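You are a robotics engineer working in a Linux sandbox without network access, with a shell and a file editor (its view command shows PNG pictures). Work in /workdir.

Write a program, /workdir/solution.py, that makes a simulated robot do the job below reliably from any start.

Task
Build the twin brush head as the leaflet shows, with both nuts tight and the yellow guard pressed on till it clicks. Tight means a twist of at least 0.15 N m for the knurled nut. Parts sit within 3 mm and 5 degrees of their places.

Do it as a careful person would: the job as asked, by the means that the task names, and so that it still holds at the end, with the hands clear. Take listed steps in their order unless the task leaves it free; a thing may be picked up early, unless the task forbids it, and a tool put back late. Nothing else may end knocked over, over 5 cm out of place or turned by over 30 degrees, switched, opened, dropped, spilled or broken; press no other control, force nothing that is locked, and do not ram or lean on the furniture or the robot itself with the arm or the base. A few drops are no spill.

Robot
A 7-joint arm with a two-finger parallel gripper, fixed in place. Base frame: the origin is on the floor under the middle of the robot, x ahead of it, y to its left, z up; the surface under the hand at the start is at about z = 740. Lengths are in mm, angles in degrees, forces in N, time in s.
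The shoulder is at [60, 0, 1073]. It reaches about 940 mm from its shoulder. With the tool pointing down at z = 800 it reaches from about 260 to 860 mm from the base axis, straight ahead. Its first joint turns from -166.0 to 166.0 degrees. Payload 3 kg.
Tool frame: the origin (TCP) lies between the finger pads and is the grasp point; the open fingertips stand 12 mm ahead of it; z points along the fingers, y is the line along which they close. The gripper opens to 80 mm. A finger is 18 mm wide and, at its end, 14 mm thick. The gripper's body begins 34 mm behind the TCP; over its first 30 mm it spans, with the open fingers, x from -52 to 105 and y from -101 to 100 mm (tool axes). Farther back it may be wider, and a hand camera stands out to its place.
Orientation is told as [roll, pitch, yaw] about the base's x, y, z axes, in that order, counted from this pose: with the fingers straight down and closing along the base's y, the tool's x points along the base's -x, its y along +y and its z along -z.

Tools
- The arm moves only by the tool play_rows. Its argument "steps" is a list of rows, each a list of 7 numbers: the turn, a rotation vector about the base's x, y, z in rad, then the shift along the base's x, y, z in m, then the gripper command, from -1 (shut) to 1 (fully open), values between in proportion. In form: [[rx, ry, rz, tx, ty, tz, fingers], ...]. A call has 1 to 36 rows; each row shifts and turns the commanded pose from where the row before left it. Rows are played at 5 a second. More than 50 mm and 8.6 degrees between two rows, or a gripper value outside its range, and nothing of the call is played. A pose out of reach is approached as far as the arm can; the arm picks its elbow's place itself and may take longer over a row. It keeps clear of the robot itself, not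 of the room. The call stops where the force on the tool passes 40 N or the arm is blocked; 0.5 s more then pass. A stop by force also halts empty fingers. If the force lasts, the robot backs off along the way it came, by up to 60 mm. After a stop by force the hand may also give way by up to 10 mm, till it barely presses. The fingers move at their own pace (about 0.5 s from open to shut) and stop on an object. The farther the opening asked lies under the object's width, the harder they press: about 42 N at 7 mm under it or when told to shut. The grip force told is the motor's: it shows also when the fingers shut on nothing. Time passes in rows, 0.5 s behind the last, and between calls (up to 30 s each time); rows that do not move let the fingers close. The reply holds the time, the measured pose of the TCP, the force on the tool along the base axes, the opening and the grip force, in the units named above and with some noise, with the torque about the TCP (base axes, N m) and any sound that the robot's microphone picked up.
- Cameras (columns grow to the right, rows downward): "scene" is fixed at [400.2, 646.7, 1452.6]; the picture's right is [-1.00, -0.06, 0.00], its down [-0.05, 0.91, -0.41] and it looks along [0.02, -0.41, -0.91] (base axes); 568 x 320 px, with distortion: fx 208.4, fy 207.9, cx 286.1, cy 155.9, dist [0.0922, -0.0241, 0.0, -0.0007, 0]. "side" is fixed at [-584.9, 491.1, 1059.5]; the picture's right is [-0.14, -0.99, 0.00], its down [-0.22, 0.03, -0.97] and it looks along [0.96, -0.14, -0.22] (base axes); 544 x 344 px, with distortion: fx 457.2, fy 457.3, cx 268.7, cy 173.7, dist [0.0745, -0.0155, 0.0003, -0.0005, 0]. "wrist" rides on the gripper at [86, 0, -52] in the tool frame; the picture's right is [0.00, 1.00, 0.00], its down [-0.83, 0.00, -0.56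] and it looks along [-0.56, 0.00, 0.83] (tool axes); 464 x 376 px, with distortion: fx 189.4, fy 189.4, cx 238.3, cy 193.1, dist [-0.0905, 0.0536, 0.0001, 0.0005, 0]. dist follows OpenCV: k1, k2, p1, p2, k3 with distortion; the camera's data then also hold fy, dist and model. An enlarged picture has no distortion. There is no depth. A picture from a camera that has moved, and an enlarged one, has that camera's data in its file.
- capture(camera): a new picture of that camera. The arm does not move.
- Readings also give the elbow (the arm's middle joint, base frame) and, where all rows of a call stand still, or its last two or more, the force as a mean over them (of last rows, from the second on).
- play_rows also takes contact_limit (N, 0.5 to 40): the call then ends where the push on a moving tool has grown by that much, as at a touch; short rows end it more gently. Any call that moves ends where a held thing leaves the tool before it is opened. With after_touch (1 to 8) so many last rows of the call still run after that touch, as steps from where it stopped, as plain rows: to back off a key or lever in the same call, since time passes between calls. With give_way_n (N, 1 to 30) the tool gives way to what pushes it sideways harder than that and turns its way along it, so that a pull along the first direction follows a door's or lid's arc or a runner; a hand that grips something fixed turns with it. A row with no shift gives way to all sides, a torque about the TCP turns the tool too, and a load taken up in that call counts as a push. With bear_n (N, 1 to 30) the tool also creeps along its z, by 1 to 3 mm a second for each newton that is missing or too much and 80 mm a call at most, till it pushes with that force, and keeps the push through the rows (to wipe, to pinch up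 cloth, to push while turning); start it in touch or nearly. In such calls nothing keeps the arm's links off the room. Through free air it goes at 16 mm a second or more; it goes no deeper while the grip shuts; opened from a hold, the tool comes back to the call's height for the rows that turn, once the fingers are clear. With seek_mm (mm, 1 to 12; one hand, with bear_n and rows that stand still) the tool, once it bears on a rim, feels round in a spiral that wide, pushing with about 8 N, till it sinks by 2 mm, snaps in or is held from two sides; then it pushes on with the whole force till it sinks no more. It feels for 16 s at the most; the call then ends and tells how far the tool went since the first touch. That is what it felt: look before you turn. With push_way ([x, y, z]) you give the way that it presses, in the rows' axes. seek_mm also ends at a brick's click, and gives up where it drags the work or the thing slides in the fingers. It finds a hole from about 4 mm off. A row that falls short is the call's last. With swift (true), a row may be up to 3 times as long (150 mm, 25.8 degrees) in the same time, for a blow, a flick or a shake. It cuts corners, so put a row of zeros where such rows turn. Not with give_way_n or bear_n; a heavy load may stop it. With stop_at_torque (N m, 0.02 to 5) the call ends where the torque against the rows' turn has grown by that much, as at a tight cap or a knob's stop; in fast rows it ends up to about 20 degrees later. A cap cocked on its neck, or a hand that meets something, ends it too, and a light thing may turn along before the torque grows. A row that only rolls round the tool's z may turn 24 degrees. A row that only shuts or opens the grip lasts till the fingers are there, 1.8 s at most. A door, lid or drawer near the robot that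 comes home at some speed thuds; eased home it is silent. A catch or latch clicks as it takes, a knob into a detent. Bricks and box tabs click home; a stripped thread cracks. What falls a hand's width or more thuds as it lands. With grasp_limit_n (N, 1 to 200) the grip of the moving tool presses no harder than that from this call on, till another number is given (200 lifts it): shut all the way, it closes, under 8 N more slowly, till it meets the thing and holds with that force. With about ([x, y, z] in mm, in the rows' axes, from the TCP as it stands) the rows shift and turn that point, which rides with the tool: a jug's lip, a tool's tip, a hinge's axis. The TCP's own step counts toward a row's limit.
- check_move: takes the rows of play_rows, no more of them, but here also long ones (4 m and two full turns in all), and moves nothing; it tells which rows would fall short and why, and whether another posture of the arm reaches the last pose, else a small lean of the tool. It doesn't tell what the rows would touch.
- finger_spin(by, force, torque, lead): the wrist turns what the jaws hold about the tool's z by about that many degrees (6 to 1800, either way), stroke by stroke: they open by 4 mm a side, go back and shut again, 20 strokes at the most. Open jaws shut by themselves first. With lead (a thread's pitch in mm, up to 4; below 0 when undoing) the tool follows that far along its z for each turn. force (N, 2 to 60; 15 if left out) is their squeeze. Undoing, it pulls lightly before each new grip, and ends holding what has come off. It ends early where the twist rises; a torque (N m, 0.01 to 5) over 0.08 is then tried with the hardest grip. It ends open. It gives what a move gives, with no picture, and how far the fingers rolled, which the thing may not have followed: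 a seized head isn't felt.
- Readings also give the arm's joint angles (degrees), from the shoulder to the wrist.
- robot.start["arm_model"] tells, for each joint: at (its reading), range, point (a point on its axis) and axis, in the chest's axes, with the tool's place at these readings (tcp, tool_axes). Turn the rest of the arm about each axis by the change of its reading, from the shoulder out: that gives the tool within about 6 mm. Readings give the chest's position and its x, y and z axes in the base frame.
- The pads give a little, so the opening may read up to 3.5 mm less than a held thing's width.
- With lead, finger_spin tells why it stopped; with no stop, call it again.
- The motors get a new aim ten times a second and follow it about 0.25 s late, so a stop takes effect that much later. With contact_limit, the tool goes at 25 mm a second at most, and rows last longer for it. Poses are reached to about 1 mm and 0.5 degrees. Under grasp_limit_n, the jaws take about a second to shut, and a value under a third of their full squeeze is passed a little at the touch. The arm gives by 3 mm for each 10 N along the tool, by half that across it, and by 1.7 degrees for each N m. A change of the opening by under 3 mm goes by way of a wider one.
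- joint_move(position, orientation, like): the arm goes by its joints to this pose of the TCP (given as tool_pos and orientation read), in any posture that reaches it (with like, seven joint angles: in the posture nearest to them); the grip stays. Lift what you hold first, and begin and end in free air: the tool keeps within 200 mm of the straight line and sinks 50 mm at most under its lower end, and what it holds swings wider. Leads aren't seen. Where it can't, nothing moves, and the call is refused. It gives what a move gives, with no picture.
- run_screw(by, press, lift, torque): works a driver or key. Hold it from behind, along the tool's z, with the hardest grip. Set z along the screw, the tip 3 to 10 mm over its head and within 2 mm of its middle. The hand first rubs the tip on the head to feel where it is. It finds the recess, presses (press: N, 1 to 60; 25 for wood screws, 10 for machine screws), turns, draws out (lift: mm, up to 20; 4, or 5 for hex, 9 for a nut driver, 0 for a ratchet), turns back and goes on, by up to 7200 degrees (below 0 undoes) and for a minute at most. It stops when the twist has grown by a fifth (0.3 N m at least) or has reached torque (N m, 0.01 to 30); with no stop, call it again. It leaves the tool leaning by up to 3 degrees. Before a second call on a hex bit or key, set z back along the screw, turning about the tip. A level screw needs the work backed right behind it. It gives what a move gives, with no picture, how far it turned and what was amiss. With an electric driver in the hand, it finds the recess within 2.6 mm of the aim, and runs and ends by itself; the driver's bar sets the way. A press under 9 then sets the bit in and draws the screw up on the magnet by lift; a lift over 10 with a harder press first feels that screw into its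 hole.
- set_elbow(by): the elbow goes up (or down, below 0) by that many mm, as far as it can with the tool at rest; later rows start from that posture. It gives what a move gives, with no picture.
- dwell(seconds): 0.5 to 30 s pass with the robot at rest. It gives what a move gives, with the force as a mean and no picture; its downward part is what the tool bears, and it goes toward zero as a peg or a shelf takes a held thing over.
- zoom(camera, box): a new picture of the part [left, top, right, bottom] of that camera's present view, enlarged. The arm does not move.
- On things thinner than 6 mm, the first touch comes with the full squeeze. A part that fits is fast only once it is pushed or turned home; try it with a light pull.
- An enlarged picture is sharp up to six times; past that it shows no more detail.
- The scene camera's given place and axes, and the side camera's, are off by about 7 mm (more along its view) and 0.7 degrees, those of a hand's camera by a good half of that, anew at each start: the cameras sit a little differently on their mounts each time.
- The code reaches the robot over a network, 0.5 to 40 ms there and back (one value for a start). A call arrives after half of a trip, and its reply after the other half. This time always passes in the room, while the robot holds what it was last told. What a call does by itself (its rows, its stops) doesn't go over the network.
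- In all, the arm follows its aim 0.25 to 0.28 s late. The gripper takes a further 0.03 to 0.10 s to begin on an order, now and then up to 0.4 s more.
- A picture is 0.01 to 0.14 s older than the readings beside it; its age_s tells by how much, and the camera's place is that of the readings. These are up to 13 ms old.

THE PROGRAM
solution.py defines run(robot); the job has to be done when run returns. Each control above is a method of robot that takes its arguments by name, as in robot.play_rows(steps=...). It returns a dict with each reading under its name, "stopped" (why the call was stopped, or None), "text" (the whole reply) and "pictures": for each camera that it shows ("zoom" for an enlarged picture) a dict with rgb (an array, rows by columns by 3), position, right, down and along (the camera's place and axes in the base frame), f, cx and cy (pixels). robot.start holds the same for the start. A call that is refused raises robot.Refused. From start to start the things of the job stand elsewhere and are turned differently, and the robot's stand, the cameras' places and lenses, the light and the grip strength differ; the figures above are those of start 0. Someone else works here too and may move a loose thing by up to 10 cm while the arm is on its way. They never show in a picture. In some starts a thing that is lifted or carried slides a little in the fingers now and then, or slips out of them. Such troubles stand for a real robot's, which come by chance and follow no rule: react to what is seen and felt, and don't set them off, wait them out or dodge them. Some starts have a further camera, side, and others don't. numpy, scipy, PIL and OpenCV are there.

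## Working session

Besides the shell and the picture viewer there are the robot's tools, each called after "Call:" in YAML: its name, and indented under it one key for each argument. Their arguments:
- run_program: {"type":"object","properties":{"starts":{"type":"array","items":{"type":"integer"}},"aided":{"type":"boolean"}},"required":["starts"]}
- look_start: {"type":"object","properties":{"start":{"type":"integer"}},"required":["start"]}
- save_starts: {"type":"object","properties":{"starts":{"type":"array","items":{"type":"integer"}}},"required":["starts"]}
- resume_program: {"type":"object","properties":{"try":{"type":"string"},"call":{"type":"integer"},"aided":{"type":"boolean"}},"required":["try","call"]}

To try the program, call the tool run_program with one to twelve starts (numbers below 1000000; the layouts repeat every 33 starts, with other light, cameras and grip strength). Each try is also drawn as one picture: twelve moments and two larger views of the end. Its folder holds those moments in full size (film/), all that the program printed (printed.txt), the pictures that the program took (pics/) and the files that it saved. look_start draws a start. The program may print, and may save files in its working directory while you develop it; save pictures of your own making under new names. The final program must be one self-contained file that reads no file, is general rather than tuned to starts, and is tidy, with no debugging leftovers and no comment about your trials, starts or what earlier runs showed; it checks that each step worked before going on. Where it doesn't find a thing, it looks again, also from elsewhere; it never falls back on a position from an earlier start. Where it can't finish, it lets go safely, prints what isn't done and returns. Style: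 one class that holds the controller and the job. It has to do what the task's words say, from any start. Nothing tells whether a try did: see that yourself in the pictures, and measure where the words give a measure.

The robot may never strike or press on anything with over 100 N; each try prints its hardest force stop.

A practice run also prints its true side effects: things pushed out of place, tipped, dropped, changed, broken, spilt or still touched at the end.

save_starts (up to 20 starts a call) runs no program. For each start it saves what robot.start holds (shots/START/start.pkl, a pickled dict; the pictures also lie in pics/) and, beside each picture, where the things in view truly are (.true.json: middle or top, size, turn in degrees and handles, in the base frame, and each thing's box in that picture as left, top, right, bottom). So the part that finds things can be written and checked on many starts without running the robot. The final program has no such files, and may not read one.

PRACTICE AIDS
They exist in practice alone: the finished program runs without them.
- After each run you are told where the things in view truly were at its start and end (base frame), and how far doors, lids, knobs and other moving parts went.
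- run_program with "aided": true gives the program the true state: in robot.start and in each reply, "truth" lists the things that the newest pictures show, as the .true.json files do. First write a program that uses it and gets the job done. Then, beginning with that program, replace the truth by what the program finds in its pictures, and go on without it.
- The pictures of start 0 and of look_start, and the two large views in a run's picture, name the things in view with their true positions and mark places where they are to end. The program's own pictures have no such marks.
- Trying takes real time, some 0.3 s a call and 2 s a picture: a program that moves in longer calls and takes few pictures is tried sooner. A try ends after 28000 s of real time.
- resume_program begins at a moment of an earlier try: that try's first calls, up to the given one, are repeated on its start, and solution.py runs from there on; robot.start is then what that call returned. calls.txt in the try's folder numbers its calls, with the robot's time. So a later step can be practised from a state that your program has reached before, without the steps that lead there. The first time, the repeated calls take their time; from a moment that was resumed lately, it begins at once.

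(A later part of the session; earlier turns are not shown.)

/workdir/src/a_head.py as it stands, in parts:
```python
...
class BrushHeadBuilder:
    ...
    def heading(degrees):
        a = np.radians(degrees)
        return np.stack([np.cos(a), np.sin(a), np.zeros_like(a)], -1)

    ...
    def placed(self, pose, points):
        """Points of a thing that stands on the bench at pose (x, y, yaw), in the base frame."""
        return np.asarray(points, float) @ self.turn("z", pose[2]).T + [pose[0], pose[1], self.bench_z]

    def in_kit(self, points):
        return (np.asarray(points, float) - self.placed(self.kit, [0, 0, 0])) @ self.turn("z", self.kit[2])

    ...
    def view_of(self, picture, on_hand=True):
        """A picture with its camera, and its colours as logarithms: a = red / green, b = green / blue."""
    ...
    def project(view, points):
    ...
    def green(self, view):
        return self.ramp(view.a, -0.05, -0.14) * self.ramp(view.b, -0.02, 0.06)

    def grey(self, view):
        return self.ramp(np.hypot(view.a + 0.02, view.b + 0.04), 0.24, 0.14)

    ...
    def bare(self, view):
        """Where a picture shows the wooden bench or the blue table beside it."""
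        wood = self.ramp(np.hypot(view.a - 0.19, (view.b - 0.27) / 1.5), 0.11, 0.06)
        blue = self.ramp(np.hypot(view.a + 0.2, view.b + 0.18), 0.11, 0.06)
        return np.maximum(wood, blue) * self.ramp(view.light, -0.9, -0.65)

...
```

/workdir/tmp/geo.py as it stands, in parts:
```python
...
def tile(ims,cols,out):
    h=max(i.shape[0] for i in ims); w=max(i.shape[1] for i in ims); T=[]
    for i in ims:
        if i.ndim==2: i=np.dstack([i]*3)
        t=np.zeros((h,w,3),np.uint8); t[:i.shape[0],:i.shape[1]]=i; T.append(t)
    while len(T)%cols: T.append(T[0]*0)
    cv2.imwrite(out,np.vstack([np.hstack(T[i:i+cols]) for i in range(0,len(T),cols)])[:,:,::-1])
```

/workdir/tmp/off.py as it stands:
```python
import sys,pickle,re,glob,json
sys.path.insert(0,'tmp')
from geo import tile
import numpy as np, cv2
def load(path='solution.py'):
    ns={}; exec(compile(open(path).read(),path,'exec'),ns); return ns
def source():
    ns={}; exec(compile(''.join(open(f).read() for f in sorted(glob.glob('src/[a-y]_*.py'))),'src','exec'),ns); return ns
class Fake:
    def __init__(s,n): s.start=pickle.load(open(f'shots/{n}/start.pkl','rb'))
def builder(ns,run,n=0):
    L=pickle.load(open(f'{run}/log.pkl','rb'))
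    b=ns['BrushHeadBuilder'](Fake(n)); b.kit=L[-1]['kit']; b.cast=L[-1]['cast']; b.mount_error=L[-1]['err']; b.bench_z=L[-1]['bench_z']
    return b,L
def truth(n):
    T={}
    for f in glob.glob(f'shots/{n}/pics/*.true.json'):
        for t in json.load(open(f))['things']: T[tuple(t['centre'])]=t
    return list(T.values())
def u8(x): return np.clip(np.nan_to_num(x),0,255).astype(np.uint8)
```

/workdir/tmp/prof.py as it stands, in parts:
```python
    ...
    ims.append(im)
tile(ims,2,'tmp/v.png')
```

Call:
run_program:
  starts: [2,5,7,10,11,13,14,15]
  aided: true

```text
start 2: the program ran to its end; ended at 327 s after 190 calls; force stops 0; side effects: bh roller1 on the floor; bh guard was dropped, not set down; bh nut1 was dropped, not set down; bh wheel4 was dropped, not set down; bh wheel5 was dropped, not set down; picture: runs/017_start2/film.png
truly, at the start (base frame, mm): steel wire wheel middle [74.0, 516.0, 747.0], turned -40.0 degrees; spacer collar middle [641.0, 416.0, 747.0], turned 10.0 degrees; steel wire wheel middle [447.0, 594.0, 747.0], turned -72.0 degrees; spacer collar middle [208.0, 418.0, 747.0], turned -87.0 degrees; brass wire wheel middle [182.0, 495.0, 747.0], turned -163.0 degrees; spacer collar middle [580.0, 220.0, 747.0], turned 139.0 degrees; brass wire wheel middle [233.0, 737.0, 747.0], turned 11.0 degrees; spacer collar middle [533.0, 113.0, 747.0], turned 22.0 degrees; red nylon wheel middle [102.0, 743.0, 747.0], turned 124.0 degrees; spacer collar middle [345.0, 274.0, 747.0], turned -20.0 degrees; red nylon wheel middle [190.0, 635.0, 747.0], turned -160.0 degrees; spacer collar middle [299.0, 353.0, 747.0], turned 106.0 degrees; guide roller middle [575.0, 479.0, 760.0], turned -126.0 degrees; guide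 roller middle [359.0, 190.0, 760.0], turned -92.0 degrees; knurled nut middle [697.0, 393.0, 750.0], turned -179.0 degrees; knurled nut middle [501.0, 161.0, 750.0], turned 27.0 degrees
truly, at the end (base frame, mm): steel wire wheel middle [74.0, 516.0, 747.0], turned -40.0 degrees; spacer collar middle [641.0, 416.0, 747.0], turned 10.0 degrees; steel wire wheel middle [447.0, 594.0, 747.0], turned -72.0 degrees; spacer collar middle [247.0, 438.0, 747.0], turned -92.0 degrees; brass wire wheel middle [182.0, 495.0, 747.0], turned -163.0 degrees; spacer collar middle [580.0, 220.0, 747.0], turned 139.0 degrees; brass wire wheel middle [233.0, 737.0, 747.0], turned 11.0 degrees; spacer collar middle [533.0, 113.0, 747.0], turned 22.0 degrees; red nylon wheel middle [104.0, 743.0, 747.0], turned 124.0 degrees; spacer collar middle [352.0, 390.0, 747.0], turned 5.0 degrees; red nylon wheel middle [271.0, 581.0, 749.0], turned -163.0 degrees; spacer collar middle [299.0, 353.0, 747.0], turned 106.0 degrees; guide roller middle [611.0, 487.0, 751.0], turned -143.0 degrees; guide roller middle [217.0, 143.0, 11.0], turned 164.0 degrees; knurled nut middle [697.0, 394.0, 750.0], turned -179.0 degrees; knurled nut middle [501.0, 160.0, 750.0], turned 27.0 degrees
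done 0 real 466 heard:thud@92 heard:thud@109 heard:thud@125 heard:thud@142 heard:thud@177 nograsp:nut@193 heard:thud@210 heard:thud@228 heard:thud, thud@231 survey@263

start 5: the program ran to its end; ended at 322 s after 191 calls; force stops 0; side effects: none; picture: runs/017_start5/film.png
truly, at the start (base frame, mm): steel wire wheel middle [653.0, 319.0, 747.0], turned -77.0 degrees; spacer collar middle [752.0, 193.0, 747.0], turned 134.0 degrees; steel wire wheel middle [456.0, 332.0, 747.0], turned 127.0 degrees; spacer collar middle [441.0, 220.0, 747.0], turned 158.0 degrees; brass wire wheel middle [469.0, 430.0, 747.0], turned -59.0 degrees; spacer collar middle [429.0, -134.0, 747.0], turned -110.0 degrees; brass wire wheel middle [637.0, 456.0, 747.0], turned -121.0 degrees; spacer collar middle [587.0, -121.0, 747.0], turned -111.0 degrees; red nylon wheel middle [565.0, 278.0, 747.0], turned -177.0 degrees; spacer collar middle [492.0, -216.0, 747.0], turned 86.0 degrees; red nylon wheel middle [437.0, 130.0, 747.0], turned 63.0 degrees; spacer collar middle [504.0, 45.0, 747.0], turned -5.0 degrees; guide roller middle [453.0, -35.0, 760.0], turned -145.0 degrees; guide roller middle [527.0, -46.0, 760.0], turned -122.0 degrees; knurled nut middle [662.0, -162.0, 750.0], turned 168.0 degrees; knurled nut middle [743.0, -115.0, 750.0], turned 151.0 degrees
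truly, at the end (base frame, mm): steel wire wheel middle [653.0, 319.0, 747.0], turned -77.0 degrees; spacer collar middle [752.0, 193.0, 747.0], turned 134.0 degrees; steel wire wheel middle [456.0, 332.0, 747.0], turned 127.0 degrees; spacer collar middle [517.0, 194.0, 747.0], turned 173.0 degrees; brass wire wheel middle [469.0, 430.0, 747.0], turned -59.0 degrees; spacer collar middle [429.0, -134.0, 747.0], turned -110.0 degrees; brass wire wheel middle [637.0, 456.0, 747.0], turned -121.0 degrees; spacer collar middle [613.0, 60.0, 787.0], turned -52.0 degrees; red nylon wheel middle [564.0, 276.0, 747.0], turned -176.0 degrees; spacer collar middle [492.0, -216.0, 747.0], turned 86.0 degrees; red nylon wheel middle [489.0, 169.0, 752.0], turned 148.0 degrees; spacer collar middle [504.0, 45.0, 747.0], turned -5.0 degrees; guide roller middle [503.0, 19.0, 760.0], turned -163.0 degrees; guide roller middle [543.0, 19.0, 755.0], turned -167.0 degrees; knurled nut middle [664.0, -162.0, 750.0], turned 168.0 degrees; knurled nut middle [746.0, -110.0, 750.0], turned 151.0 degrees
done 0 real 461 heard:thud@92 heard:thud@108 heard:thud@123 heard:thud@140 heard:thud@174 nograsp:nut@189 heard:thud@205 heard:thud@223 survey@258

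start 7: the program ran to its end; ended at 314 s after 188 calls; force stops 0; side effects: bh guard was dropped, not set down; bh nut1 was dropped, not set down; bh wheel5 was dropped, not set down; bh wheel4 was dropped, not set down; picture: runs/017_start7/film.png
truly, at the start (base frame, mm): steel wire wheel middle [600.0, -9.0, 747.0], turned 51.0 degrees; spacer collar middle [629.0, -413.0, 747.0], turned 82.0 degrees; steel wire wheel middle [582.0, -121.0, 747.0], turned 48.0 degrees; spacer collar middle [320.0, -414.0, 747.0], turned 101.0 degrees; brass wire wheel middle [697.0, -51.0, 747.0], turned -116.0 degrees; spacer collar middle [465.0, -549.0, 747.0], turned 166.0 degrees; brass wire wheel middle [813.0, -204.0, 747.0], turned 133.0 degrees; spacer collar middle [182.0, -433.0, 747.0], turned 55.0 degrees; red nylon wheel middle [478.0, -189.0, 747.0], turned -110.0 degrees; spacer collar middle [499.0, -488.0, 747.0], turned -91.0 degrees; red nylon wheel middle [668.0, -267.0, 747.0], turned 37.0 degrees; spacer collar middle [284.0, -331.0, 747.0], turned -18.0 degrees; guide roller middle [313.0, -510.0, 760.0], turned -69.0 degrees; guide roller middle [343.0, -314.0, 760.0], turned 120.0 degrees; knurled nut middle [233.0, -584.0, 750.0], turned 3.0 degrees; knurled nut middle [385.0, -440.0, 750.0], turned -35.0 degrees
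truly, at the end (base frame, mm): steel wire wheel middle [600.0, -9.0, 747.0], turned 51.0 degrees; spacer collar middle [629.0, -413.0, 747.0], turned 82.0 degrees; steel wire wheel middle [582.0, -121.0, 747.0], turned 48.0 degrees; spacer collar middle [320.0, -414.0, 747.0], turned 101.0 degrees; brass wire wheel middle [697.0, -51.0, 747.0], turned -116.0 degrees; spacer collar middle [465.0, -549.0, 747.0], turned 166.0 degrees; brass wire wheel middle [813.0, -204.0, 747.0], turned 133.0 degrees; spacer collar middle [407.0, -393.0, 747.0], turned -63.0 degrees; red nylon wheel middle [452.0, -213.0, 747.0], turned -148.0 degrees; spacer collar middle [499.0, -488.0, 747.0], turned -91.0 degrees; red nylon wheel middle [667.0, -268.0, 747.0], turned 37.0 degrees; spacer collar middle [335.0, -348.0, 747.0], turned -33.0 degrees; guide roller middle [410.0, -436.0, 751.0], turned 15.0 degrees; guide roller middle [346.0, -309.0, 751.0], turned -132.0 degrees; knurled nut middle [232.0, -636.0, 750.0], turned 2.0 degrees; knurled nut middle [386.0, -435.0, 750.0], turned -34.0 degrees
done 0 real 468 heard:thud@92 heard:thud@109 heard:thud@122 heard:thud@140 heard:thud@155 heard:thud@173 nograsp:nut@181 heard:thud@198 heard:thud@217 survey@251

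start 10: the program ran to its end; ended at 334 s after 190 calls; force stops 0; side effects: bh nut0 was dropped, not set down; bh wheel5 was dropped, not set down; bh guard was dropped, not set down; bh wheel4 was dropped, not set down; picture: runs/017_start10/film.png
truly, at the start (base frame, mm): steel wire wheel middle [637.0, 109.0, 747.0], turned 156.0 degrees; spacer collar middle [326.0, -516.0, 747.0], turned 110.0 degrees; steel wire wheel middle [524.0, 101.0, 747.0], turned -68.0 degrees; spacer collar middle [402.0, -273.0, 747.0], turned 149.0 degrees; brass wire wheel middle [354.0, 66.0, 747.0], turned 6.0 degrees; spacer collar middle [457.0, -73.0, 747.0], turned -88.0 degrees; brass wire wheel middle [452.0, 201.0, 747.0], turned -76.0 degrees; spacer collar middle [314.0, -13.0, 747.0], turned -5.0 degrees; red nylon wheel middle [467.0, 5.0, 747.0], turned -180.0 degrees; spacer collar middle [648.0, -438.0, 747.0], turned -159.0 degrees; red nylon wheel middle [610.0, -23.0, 747.0], turned -26.0 degrees; spacer collar middle [620.0, -174.0, 747.0], turned -147.0 degrees; guide roller middle [601.0, -251.0, 760.0], turned 62.0 degrees; guide roller middle [585.0, -561.0, 760.0], turned 117.0 degrees; knurled nut middle [326.0, -453.0, 750.0], turned 150.0 degrees; knurled nut middle [480.0, -505.0, 750.0], turned 161.0 degrees
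truly, at the end (base frame, mm): steel wire wheel middle [637.0, 109.0, 747.0], turned 156.0 degrees; spacer collar middle [488.0, -295.0, 747.0], turned -176.0 degrees; steel wire wheel middle [524.0, 101.0, 747.0], turned -68.0 degrees; spacer collar middle [402.0, -273.0, 747.0], turned 149.0 degrees; brass wire wheel middle [354.0, 66.0, 747.0], turned 6.0 degrees; spacer collar middle [476.0, -90.0, 747.0], turned 30.0 degrees; brass wire wheel middle [452.0, 201.0, 747.0], turned -76.0 degrees; spacer collar middle [314.0, -13.0, 747.0], turned -5.0 degrees; red nylon wheel middle [498.0, -76.0, 756.0], turned -165.0 degrees; spacer collar middle [648.0, -438.0, 747.0], turned -159.0 degrees; red nylon wheel middle [609.0, -23.0, 747.0], turned -26.0 degrees; spacer collar middle [620.0, -174.0, 747.0], turned -147.0 degrees; guide roller middle [481.0, -212.0, 800.0], turned -29.0 degrees; guide roller middle [625.0, -453.0, 751.0], turned 0.0 degrees; knurled nut middle [321.0, -440.0, 750.0], turned 153.0 degrees; knurled nut middle [485.0, -555.0, 750.0], turned -148.0 degrees
done 0 real 498 heard:thud@97 heard:thud@116 heard:thud@133 heard:thud@152 heard:thud@168 heard:thud@185 nograsp:nut@199 heard:thud@215 survey@269

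start 11: the program ran to its end; ended at 308 s after 188 calls; force stops 0; side effects: bh guard was dropped, not set down; bh nut1 was dropped, not set down; bh wheel4 was dropped, not set down; bh wheel5 was dropped, not set down; picture: runs/017_start11/film.png
truly, at the start (base frame, mm): steel wire wheel middle [766.0, 404.0, 747.0], turned -20.0 degrees; spacer collar middle [664.0, 340.0, 747.0], turned -108.0 degrees; steel wire wheel middle [509.0, 296.0, 747.0], turned -105.0 degrees; spacer collar middle [443.0, -170.0, 747.0], turned 12.0 degrees; brass wire wheel middle [615.0, 423.0, 747.0], turned -164.0 degrees; spacer collar middle [616.0, -129.0, 747.0], turned -156.0 degrees; brass wire wheel middle [787.0, 253.0, 747.0], turned 58.0 degrees; spacer collar middle [634.0, -187.0, 747.0], turned -65.0 degrees; red nylon wheel middle [616.0, 506.0, 747.0], turned -96.0 degrees; spacer collar middle [609.0, 283.0, 747.0], turned -29.0 degrees; red nylon wheel middle [488.0, 398.0, 747.0], turned -138.0 degrees; spacer collar middle [657.0, 29.0, 747.0], turned 116.0 degrees; guide roller middle [819.0, 125.0, 760.0], turned -5.0 degrees; guide roller middle [459.0, -58.0, 760.0], turned 37.0 degrees; knurled nut middle [553.0, -127.0, 750.0], turned -11.0 degrees; knurled nut middle [538.0, 65.0, 750.0], turned 156.0 degrees
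truly, at the end (base frame, mm): steel wire wheel middle [766.0, 404.0, 747.0], turned -20.0 degrees; spacer collar middle [675.0, 266.0, 747.0], turned -104.0 degrees; steel wire wheel middle [509.0, 296.0, 747.0], turned -105.0 degrees; spacer collar middle [443.0, -170.0, 747.0], turned 12.0 degrees; brass wire wheel middle [615.0, 423.0, 747.0], turned -164.0 degrees; spacer collar middle [616.0, -129.0, 747.0], turned -156.0 degrees; brass wire wheel middle [787.0, 253.0, 747.0], turned 58.0 degrees; spacer collar middle [634.0, -187.0, 747.0], turned -65.0 degrees; red nylon wheel middle [625.0, 507.0, 747.0], turned -96.0 degrees; spacer collar middle [609.0, 283.0, 747.0], turned -29.0 degrees; red nylon wheel middle [592.0, 272.0, 757.0], turned -138.0 degrees; spacer collar middle [661.0, 58.0, 747.0], turned 127.0 degrees; guide roller middle [677.0, 144.0, 800.0], turned -37.0 degrees; guide roller middle [453.0, 127.0, 760.0], turned 22.0 degrees; knurled nut middle [593.0, -142.0, 750.0], turned 146.0 degrees; knurled nut middle [594.0, 51.0, 750.0], turned -19.0 degrees
done 0 real 460 heard:thud@91 heard:thud@108 heard:thud@121 heard:thud@138 heard:thud@154 heard:thud@170 nograsp:nut@185 heard:thud@203 heard:thud@223 survey@257

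start 13: the program ran to its end; ended at 291 s after 180 calls; force stops 0; side effects: none; picture: runs/017_start13/film.png
truly, at the start (base frame, mm): steel wire wheel middle [298.0, 528.0, 747.0], turned -124.0 degrees; spacer collar middle [578.0, 355.0, 747.0], turned 69.0 degrees; steel wire wheel middle [192.0, 595.0, 747.0], turned 107.0 degrees; spacer collar middle [407.0, 406.0, 747.0], turned 168.0 degrees; brass wire wheel middle [244.0, 691.0, 747.0], turned 36.0 degrees; spacer collar middle [625.0, 496.0, 747.0], turned -103.0 degrees; brass wire wheel middle [117.0, 784.0, 747.0], turned -65.0 degrees; spacer collar middle [341.0, 689.0, 747.0], turned -60.0 degrees; red nylon wheel middle [97.0, 669.0, 747.0], turned 69.0 degrees; spacer collar middle [216.0, 477.0, 747.0], turned -113.0 degrees; red nylon wheel middle [546.0, 620.0, 747.0], turned -62.0 degrees; spacer collar middle [428.0, 263.0, 747.0], turned 31.0 degrees; guide roller middle [524.0, 203.0, 760.0], turned 77.0 degrees; guide roller middle [499.0, 285.0, 760.0], turned 102.0 degrees; knurled nut middle [547.0, 307.0, 750.0], turned 114.0 degrees; knurled nut middle [597.0, 260.0, 750.0], turned 151.0 degrees
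truly, at the end (base frame, mm): steel wire wheel middle [298.0, 528.0, 747.0], turned -124.0 degrees; spacer collar middle [578.0, 355.0, 747.0], turned 69.0 degrees; steel wire wheel middle [192.0, 595.0, 747.0], turned 107.0 degrees; spacer collar middle [407.0, 406.0, 747.0], turned 168.0 degrees; brass wire wheel middle [244.0, 691.0, 747.0], turned 36.0 degrees; spacer collar middle [625.0, 496.0, 747.0], turned -103.0 degrees; brass wire wheel middle [117.0, 784.0, 747.0], turned -65.0 degrees; spacer collar middle [341.0, 689.0, 747.0], turned -60.0 degrees; red nylon wheel middle [306.0, 625.0, 747.0], turned 73.0 degrees; spacer collar middle [132.0, 545.0, 747.0], turned 26.0 degrees; red nylon wheel middle [516.0, 641.0, 747.0], turned -24.0 degrees; spacer collar middle [444.0, 351.0, 747.0], turned 25.0 degrees; guide roller middle [514.0, 291.0, 760.0], turned 72.0 degrees; guide roller middle [450.0, 469.0, 751.0], turned -174.0 degrees; knurled nut middle [524.0, 397.0, 750.0], turned 140.0 degrees; knurled nut middle [613.0, 180.0, 750.0], turned 155.0 degrees
done 0 real 442 heard:thud@90 heard:thud@106 nograsp:nut@114 heard:thud@130 heard:thud@145 heard:thud@161 heard:thud@176 heard:thud@192 heard:thud@206 nograsp:gua@208 survey@242

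start 14: the program ran to its end; ended at 340 s after 201 calls; force stops 0; side effects: bh nut0 was dropped, not set down; bh guard was dropped, not set down; bh wheel4 was dropped, not set down; bh wheel5 was dropped, not set down; bh nut1 was dropped, not set down; picture: runs/017_start14/film.png
truly, at the start (base frame, mm): steel wire wheel middle [195.0, 791.0, 747.0], turned 79.0 degrees; spacer collar middle [276.0, 325.0, 747.0], turned -119.0 degrees; steel wire wheel middle [255.0, 416.0, 747.0], turned 158.0 degrees; spacer collar middle [481.0, 99.0, 747.0], turned 170.0 degrees; brass wire wheel middle [21.0, 734.0, 747.0], turned -32.0 degrees; spacer collar middle [300.0, 258.0, 747.0], turned -19.0 degrees; brass wire wheel middle [41.0, 628.0, 747.0], turned 175.0 degrees; spacer collar middle [455.0, 184.0, 747.0], turned 64.0 degrees; red nylon wheel middle [157.0, 592.0, 747.0], turned 134.0 degrees; spacer collar middle [154.0, 466.0, 747.0], turned 142.0 degrees; red nylon wheel middle [351.0, 677.0, 747.0], turned 48.0 degrees; spacer collar middle [668.0, 375.0, 747.0], turned 149.0 degrees; guide roller middle [553.0, 333.0, 760.0], turned -69.0 degrees; guide roller middle [184.0, 375.0, 760.0], turned -160.0 degrees; knurled nut middle [591.0, 439.0, 750.0], turned 155.0 degrees; knurled nut middle [372.0, 317.0, 750.0], turned -89.0 degrees
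truly, at the end (base frame, mm): steel wire wheel middle [195.0, 791.0, 747.0], turned 79.0 degrees; spacer collar middle [276.0, 325.0, 747.0], turned -119.0 degrees; steel wire wheel middle [255.0, 416.0, 747.0], turned 158.0 degrees; spacer collar middle [481.0, 99.0, 747.0], turned 170.0 degrees; brass wire wheel middle [21.0, 734.0, 747.0], turned -32.0 degrees; spacer collar middle [327.0, 341.0, 752.0], turned -16.0 degrees; brass wire wheel middle [41.0, 628.0, 747.0], turned 175.0 degrees; spacer collar middle [455.0, 184.0, 747.0], turned 64.0 degrees; red nylon wheel middle [214.0, 576.0, 764.0], turned 154.0 degrees; spacer collar middle [188.0, 480.0, 747.0], turned 140.0 degrees; red nylon wheel middle [351.0, 681.0, 747.0], turned 48.0 degrees; spacer collar middle [668.0, 375.0, 747.0], turned 149.0 degrees; guide roller middle [503.0, 529.0, 751.0], turned 133.0 degrees; guide roller middle [225.0, 333.0, 760.0], turned -157.0 degrees; knurled nut middle [503.0, 489.0, 753.0], turned 176.0 degrees; knurled nut middle [372.0, 319.0, 750.0], turned -88.0 degrees
done 0 real 478 heard:thud@93 heard:thud@110 heard:thud@125 heard:thud@141 nograsp:rol@165 heard:thud@196 nograsp:red@198 heard:thud@211 nograsp:gua@213 survey@248

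start 15: the program ran to its end; ended at 362 s after 203 calls; force stops 0; side effects: bh nut1 was dropped, not set down; bh wheel5 was dropped, not set down; bh guard was dropped, not set down; bh wheel4 was dropped, not set down; picture: runs/017_start15/film.png
truly, at the start (base frame, mm): steel wire wheel middle [561.0, 481.0, 747.0], turned -144.0 degrees; spacer collar middle [287.0, 299.0, 747.0], turned -44.0 degrees; steel wire wheel middle [265.0, 539.0, 747.0], turned 144.0 degrees; spacer collar middle [349.0, 279.0, 747.0], turned 105.0 degrees; brass wire wheel middle [214.0, 674.0, 747.0], turned 133.0 degrees; spacer collar middle [456.0, 308.0, 747.0], turned 61.0 degrees; brass wire wheel middle [254.0, 759.0, 747.0], turned 131.0 degrees; spacer collar middle [566.0, 153.0, 747.0], turned 143.0 degrees; red nylon wheel middle [155.0, 552.0, 747.0], turned 139.0 degrees; spacer collar middle [492.0, 175.0, 747.0], turned 148.0 degrees; red nylon wheel middle [368.0, 642.0, 747.0], turned -4.0 degrees; spacer collar middle [528.0, 205.0, 747.0], turned -79.0 degrees; guide roller middle [577.0, 53.0, 760.0], turned 90.0 degrees; guide roller middle [748.0, 219.0, 760.0], turned 61.0 degrees; knurled nut middle [715.0, 376.0, 750.0], turned -57.0 degrees; knurled nut middle [635.0, 87.0, 750.0], turned 81.0 degrees
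truly, at the end (base frame, mm): steel wire wheel middle [561.0, 482.0, 747.0], turned -144.0 degrees; spacer collar middle [320.0, 332.0, 747.0], turned -44.0 degrees; steel wire wheel middle [265.0, 539.0, 747.0], turned 144.0 degrees; spacer collar middle [374.0, 329.0, 747.0], turned 113.0 degrees; brass wire wheel middle [214.0, 674.0, 747.0], turned 133.0 degrees; spacer collar middle [455.0, 308.0, 747.0], turned 61.0 degrees; brass wire wheel middle [254.0, 759.0, 747.0], turned 131.0 degrees; spacer collar middle [566.0, 153.0, 747.0], turned 143.0 degrees; red nylon wheel middle [318.0, 504.0, 747.0], turned 138.0 degrees; spacer collar middle [492.0, 175.0, 747.0], turned 148.0 degrees; red nylon wheel middle [380.0, 605.0, 747.0], turned 8.0 degrees; spacer collar middle [528.0, 205.0, 747.0], turned -79.0 degrees; guide roller middle [515.0, 316.0, 751.0], turned -25.0 degrees; guide roller middle [618.0, 286.0, 751.0], turned -30.0 degrees; knurled nut middle [725.0, 388.0, 752.0], turned -45.0 degrees; knurled nut middle [617.0, 145.0, 752.0], turned 26.0 degrees
done 0 real 520 heard:thud@91 heard:thud@114 heard:thud@131 heard:thud@147 heard:thud@161 heard:thud@180 nograsp:nut@199 heard:thud@216 heard:thud@235 survey@270
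```

```bash
cd /workdir && grep -h -E "^stray" runs/017*/dev.txt | head -30; cat > tmp/hv.py <<'E'
import sys; sys.path.insert(0,'tmp')
from off import *
ims=[]
for run in sys.argv[2:]:
    L=pickle.load(open(run+'/log.pkl','rb'))
    for i,l in enumerate(L):
        t=l['tag']; t=t[0] if isinstance(t,tuple) else t
        if t==sys.argv[1]:
            im=cv2.resize(u8((l['pic']['rgb']/255)**.8*255),(330,280),interpolation=cv2.INTER_AREA); cv2.putText(im,run[-2:]+':'+str(i),(3,14),0,.5,(0,255,0),1); ims.append(im)
tile(ims,4,'tmp/v.png')
E
python3 tmp/hv.py housing runs/017_start{5,10,11,14}
```

```text
stray red nylon wheel [-109.8, -7.0, 15.3] 23
stray guide roller [267.4, 119.5, 10.3] 90
stray red nylon wheel [-106.4, -63.0, 16.5] 26
stray guide roller [101.7, -55.2, 10.8] 90
stray spacer collar [155.6, -132.5, 11.6] 90
stray red nylon wheel [-90.5, -46.4, 23.6] 46
stray guide roller [147.0, 124.9, 10.6] 90
stray knurled nut [175.3, 96.7, 12.6] 17
stray guide roller [156.1, -17.5, 10.8] 90
stray guide roller [250.1, 34.3, 10.8] 90
stray knurled nut [253.4, 182.1, 11.8] 90
stray knurled nut [349.2, -66.0, 11.8] 90
stray red nylon wheel [-103.9, -2.7, 8.6] 9
stray guide roller [203.2, 170.8, 10.6] 90
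stray red nylon wheel [-53.8, -115.8, 11.6] 15
stray guide roller [96.2, -61.9, 14.6] 76
stray guide roller [133.1, -6.6, 10.9] 90
stray guide roller [88.4, -141.6, 10.9] 90
```

View /workdir/tmp/v.png

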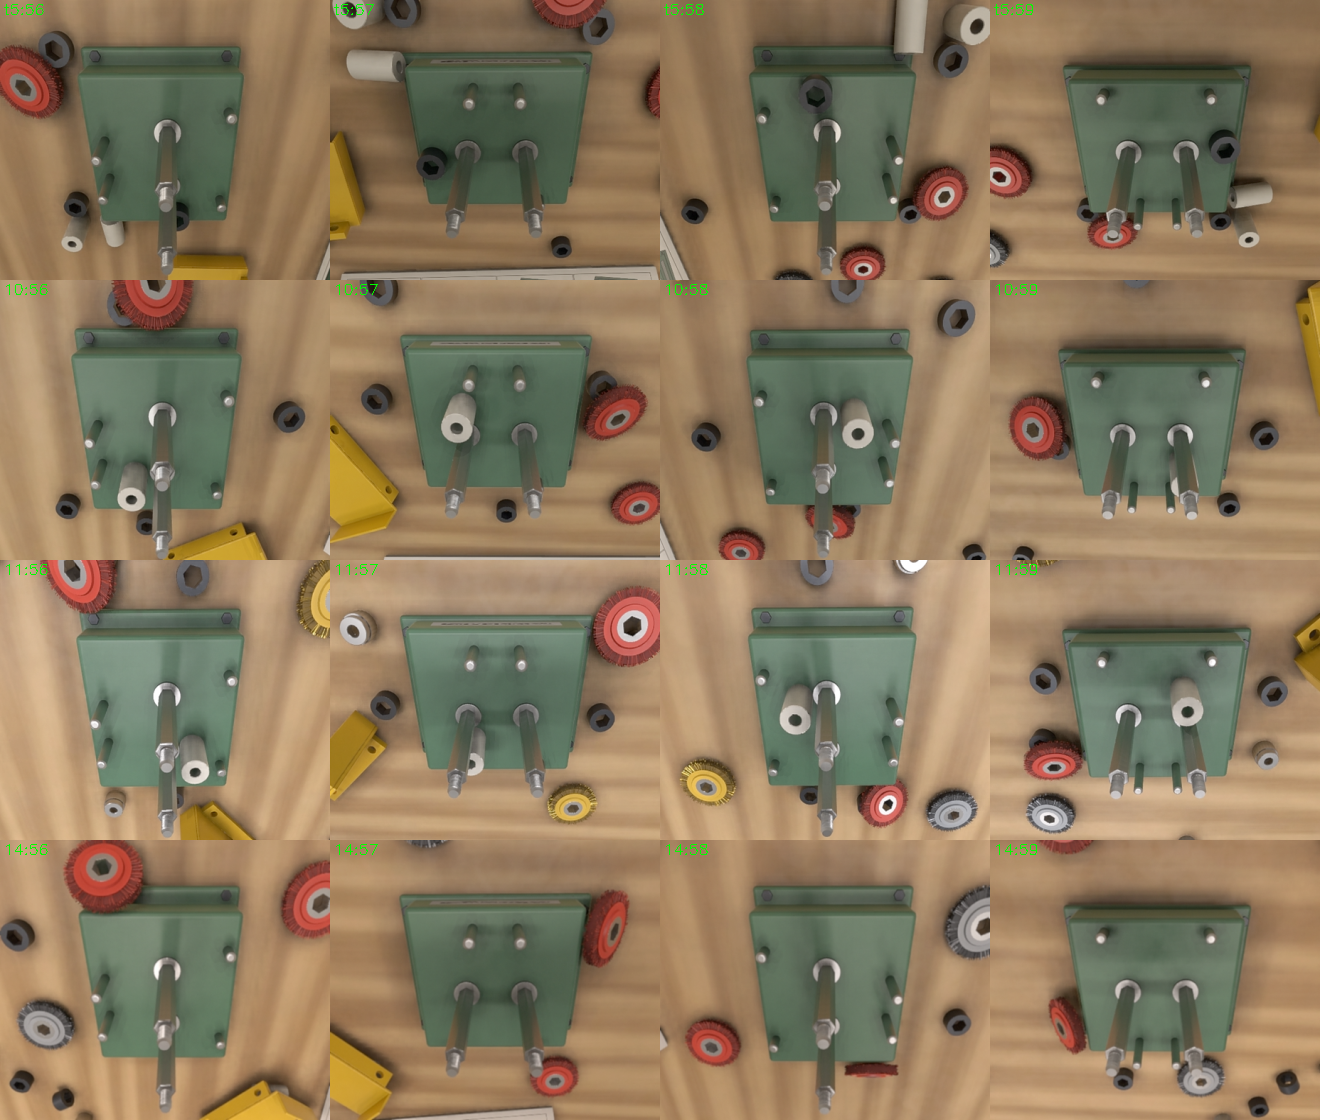

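```bash
cd /workdir && sed -i 's/(330,280)/(220,200)/; s/tile(ims,4/tile(ims,6/' tmp/hv.py && python3 tmp/hv.py stray runs/017_start{14,15,5}
```

```text
(no output)
```

View /workdir/tmp/v.png

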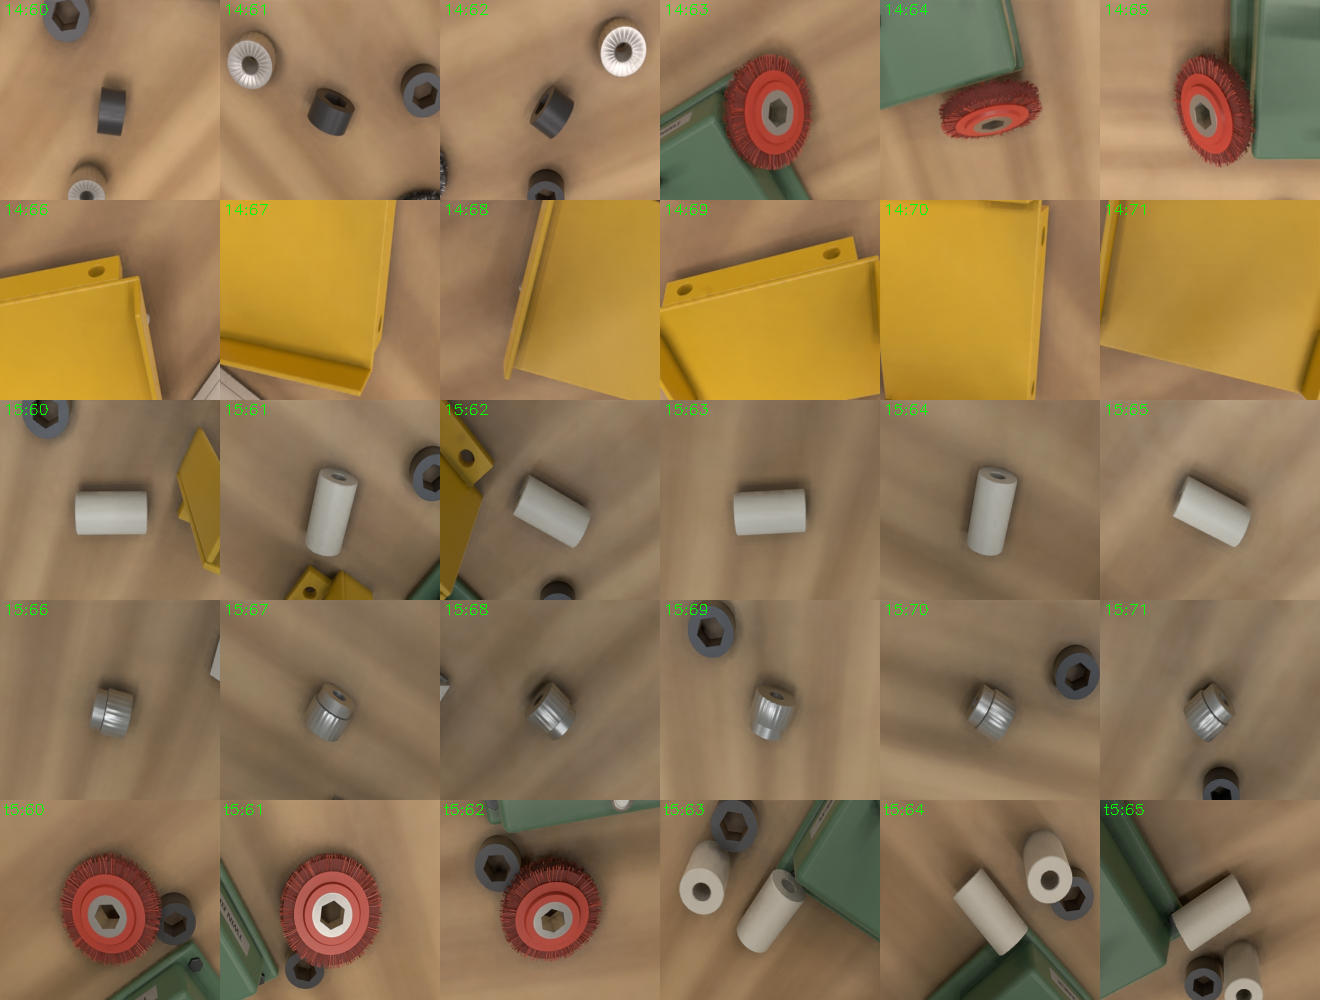

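```bash
cd /workdir && python3 - <<'E'
import sys; sys.path.insert(0,'tmp')
from off import *
ims=[]
for n in (2,5,7,10,11,13,14,15):
    f=sorted(glob.glob(f'runs/017_start{n}/film/*.png'))[-1]; im=cv2.imread(f)[...,::-1]
    h=cv2.cvtColor(np.ascontiguousarray(im),cv2.COLOR_RGB2HSV); m=((h[...,0]>18)&(h[...,0]<28)&(h[...,1]>190)&(h[...,2]>90)).astype(np.float32)
    m=cv2.GaussianBlur(m,(0,0),6); y,x=np.unravel_index(m.argmax(),m.shape); s=55
    c=np.pad(im,((s,s),(s,s),(0,0)))[y:y+2*s,x:x+2*s]; c=cv2.resize(c,(300,300),interpolation=cv2.INTER_CUBIC); cv2.putText(c,str(n),(3,14),0,.5,(0,255,0),1); ims.append(c)
print(im.shape); tile(ims,4,'tmp/v.png')
E
```

```text
(400, 640, 3)
```

View /workdir/tmp/v.png

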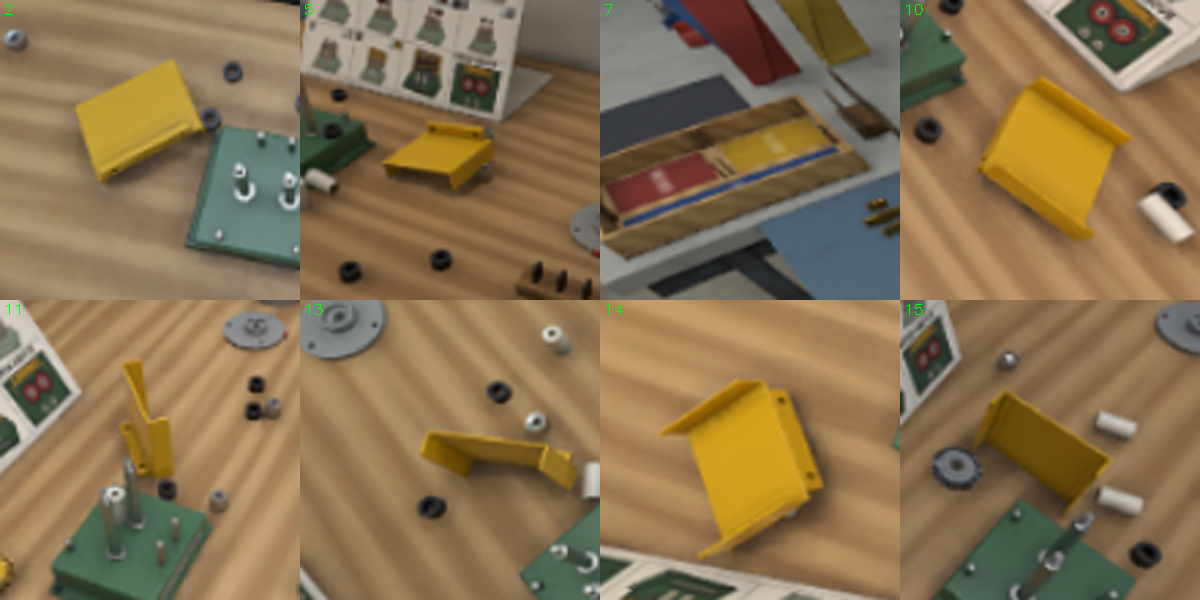

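```bash
cd /workdir && cat > tmp/m1.py <<'E'
import sys; sys.path.insert(0,'tmp')
from off import *
ns=source(); ims=[]
for n,idx in ((14,(61,64)),(15,(61,66,68,71)),(5,(63,57)),(10,(57,)),(11,(57,)),(14,(56,59))):
    b,L=builder(ns,f'runs/017_start{n}')
    for i in idx:
        v=b.view_of(L[i]['pic'])
        m=np.dstack([b.bare(v),b.green(v),b.grey(v)])
        ims+=[cv2.resize(u8(x),(220,200),interpolation=cv2.INTER_AREA) for x in (v.rgb,m*255)]
print(v.rgb.shape)
tile(ims,6,'tmp/v.png')
E
python3 tmp/m1.py
```

```text
(380, 464, 3)
```

View /workdir/tmp/v.png

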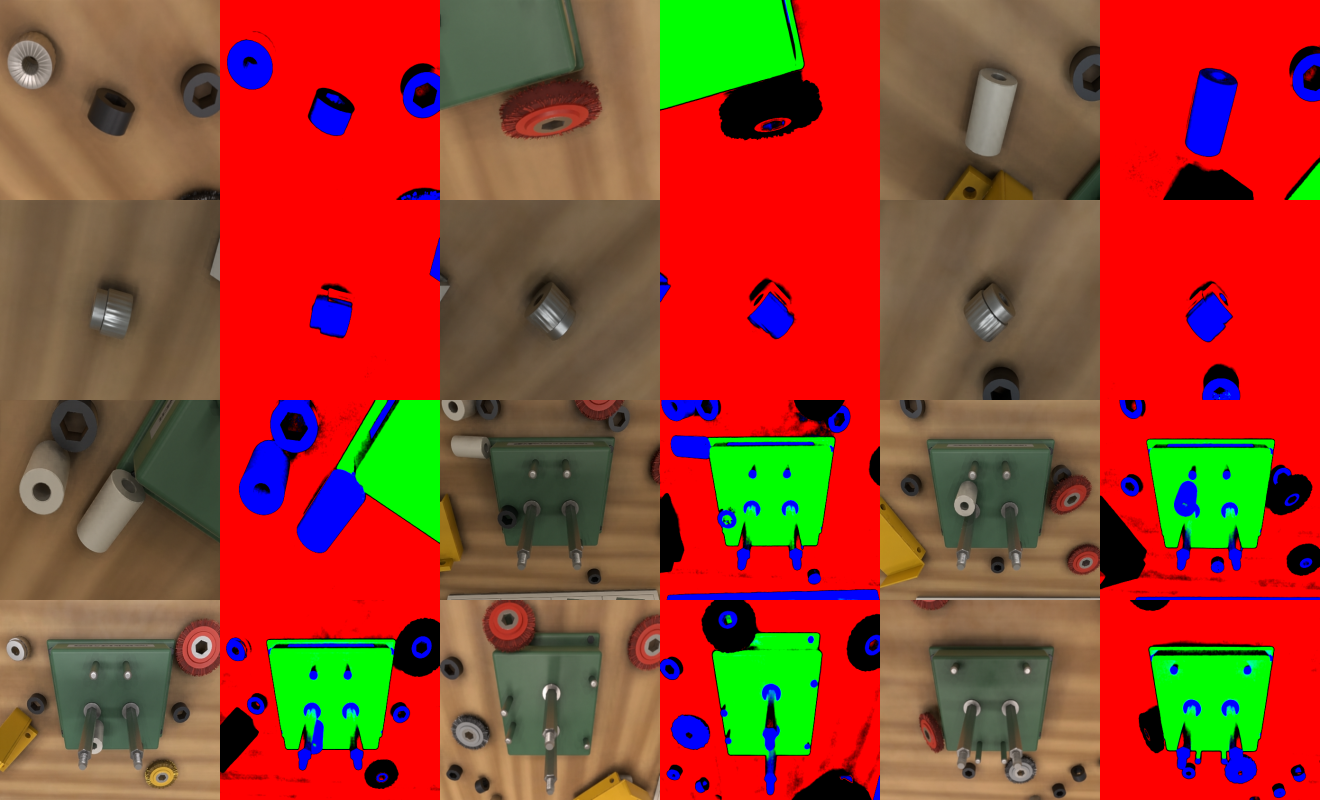

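```bash
cd /workdir && cat > tmp/m2.py <<'E'
import sys; sys.path.insert(0,'tmp')
from off import *
ns=source(); ims=[]
b,L=builder(ns,'runs/017_start14')
def draw(v,segs,col=(255,0,255)):
    im=u8((v.rgb/255)**.7*255); im=cv2.resize(im,None,fx=1.4,fy=1.4,interpolation=cv2.INTER_CUBIC)
    for s in segs:
        u=(b.project(v,s)+.5)*1.4-.5; cv2.polylines(im,[np.rint(u*16).astype(np.int32)],False,col,1,cv2.LINE_AA,4)
    return im
def rect(x0,x1,y0,y1,z): return b.placed(b.kit,[[x0,y0,z],[x1,y0,z],[x1,y1,z],[x0,y1,z],[x0,y0,z]])
for i in (56,57):
    v=b.view_of(L[i]['pic']); ims.append(draw(v,[rect(-70,70,-68,60,39.6),rect(-84,84,-68,60,6)]))
v=b.view_of(L[69]['pic']); ims.append(draw(v,[]))
b,L=builder(ns,'runs/017_start15')
l=L[66]; t=l['tag'][1]; print(t); v=b.view_of(l['pic'])
h,w=v.rgb.shape[:2]; ims.append(cv2.resize(u8((v.rgb/255)**.7*255)[h//3:2*h//3+30,w//3:2*w//3+10],None,fx=3.5,fy=3.5,interpolation=cv2.INTER_CUBIC)); print('mm/px',np.linalg.norm(v.place-t['centre'])/v.focal[0]/3.5)
tile(ims,2,'tmp/v.png')
E
python3 tmp/m2.py
```

```text
{'name': 'knurled nut', 'centre': [725.0, 388.0, 752.0], 'size': [24.0, 24.0, 21.0], 'yaw': -45.0, 'tilt': 90, 'foot_top_z': [738.0, 766.0]}
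mm/px 0.07967614570593244
```

View /workdir/tmp/v.png

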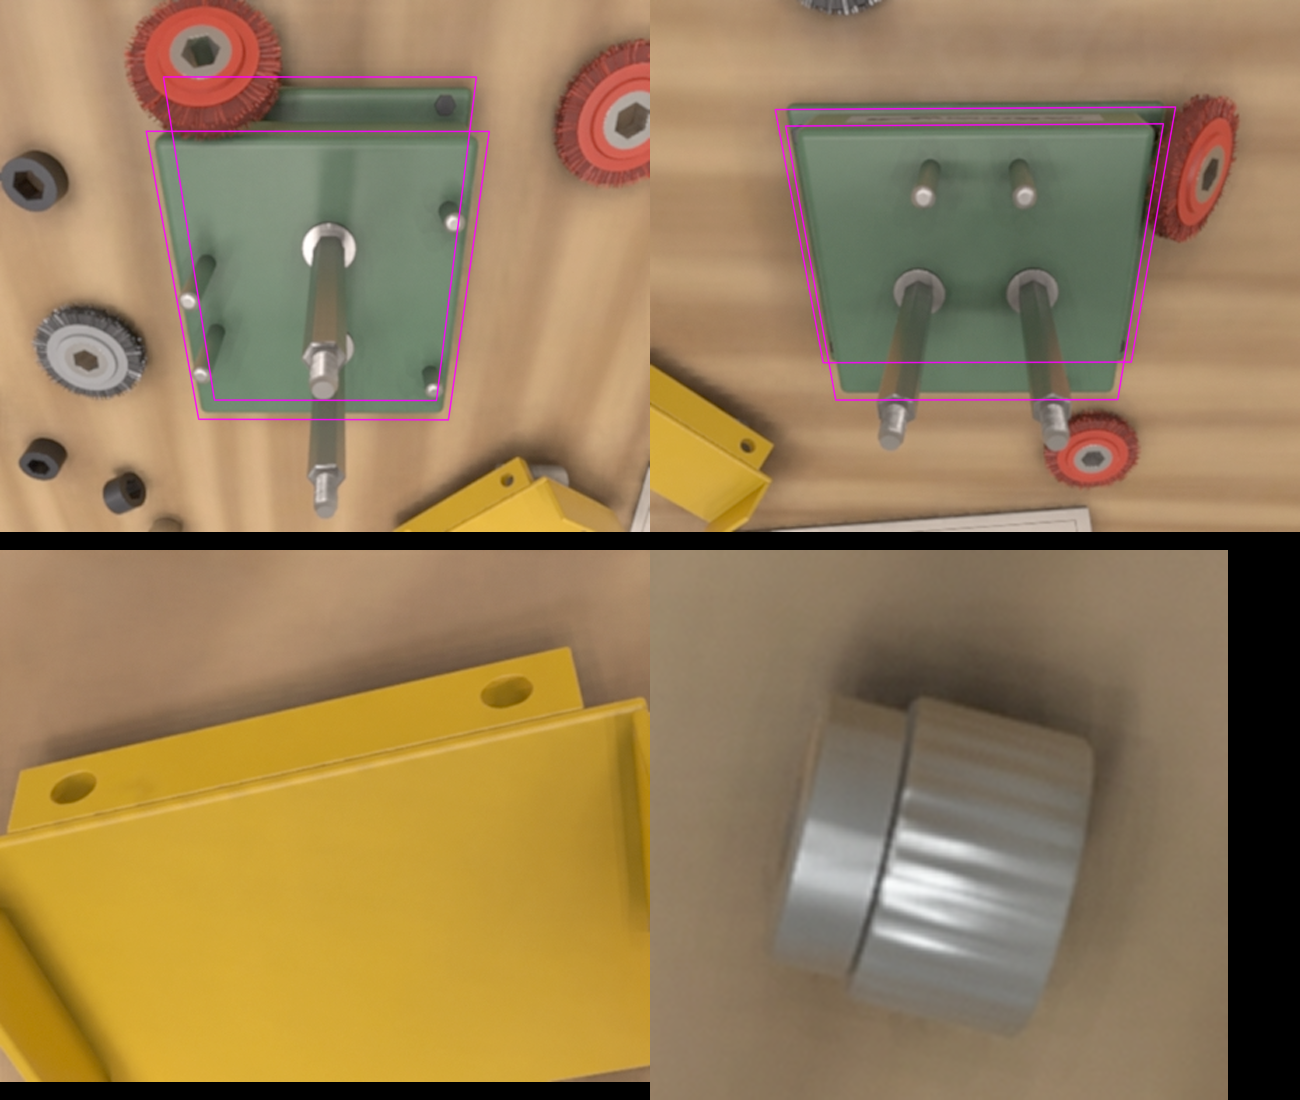

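```bash
cd /workdir && python3 - <<'E'
import sys; sys.path.insert(0,'tmp')
from off import *
from scipy.optimize import least_squares
ns=source(); b=ns['BrushHeadBuilder'](Fake(4)); b.kit=np.array([505,314.6,270.1])
v=b.view_of(b.robot.start['pictures']['scene'],False); print(v.rgb.shape)
k=v.rgb.shape[1]/640
px=np.array([[127,212],[255,130],[203,43],[22,113]])*k
def C(x):
    x0,y0,yaw,w,h,t=x; u=b.heading(np.array(yaw)); n=b.heading(np.array(yaw+90))*np.cos(np.radians(t))+[0,0,np.sin(np.radians(t))]
    o=np.array([x0,y0,742]); return np.array([o,o+w*u,o+w*u+h*n,o+h*n])
r=least_squares(lambda x:(b.project(v,C(x))-px).ravel(),[700,500,270,400,300,45]); print(r.x.round(),r.cost); print(b.in_kit(C(r.x)).round())
E
```

```text
(320, 568, 3)
[754. 565. 263. 463. 309.  58.] 8.608889598353468
[[-250.  249.    2.]
 [ 210.  193.    2.]
 [ 230.  356.  263.]
 [-230.  412.  263.]]
```

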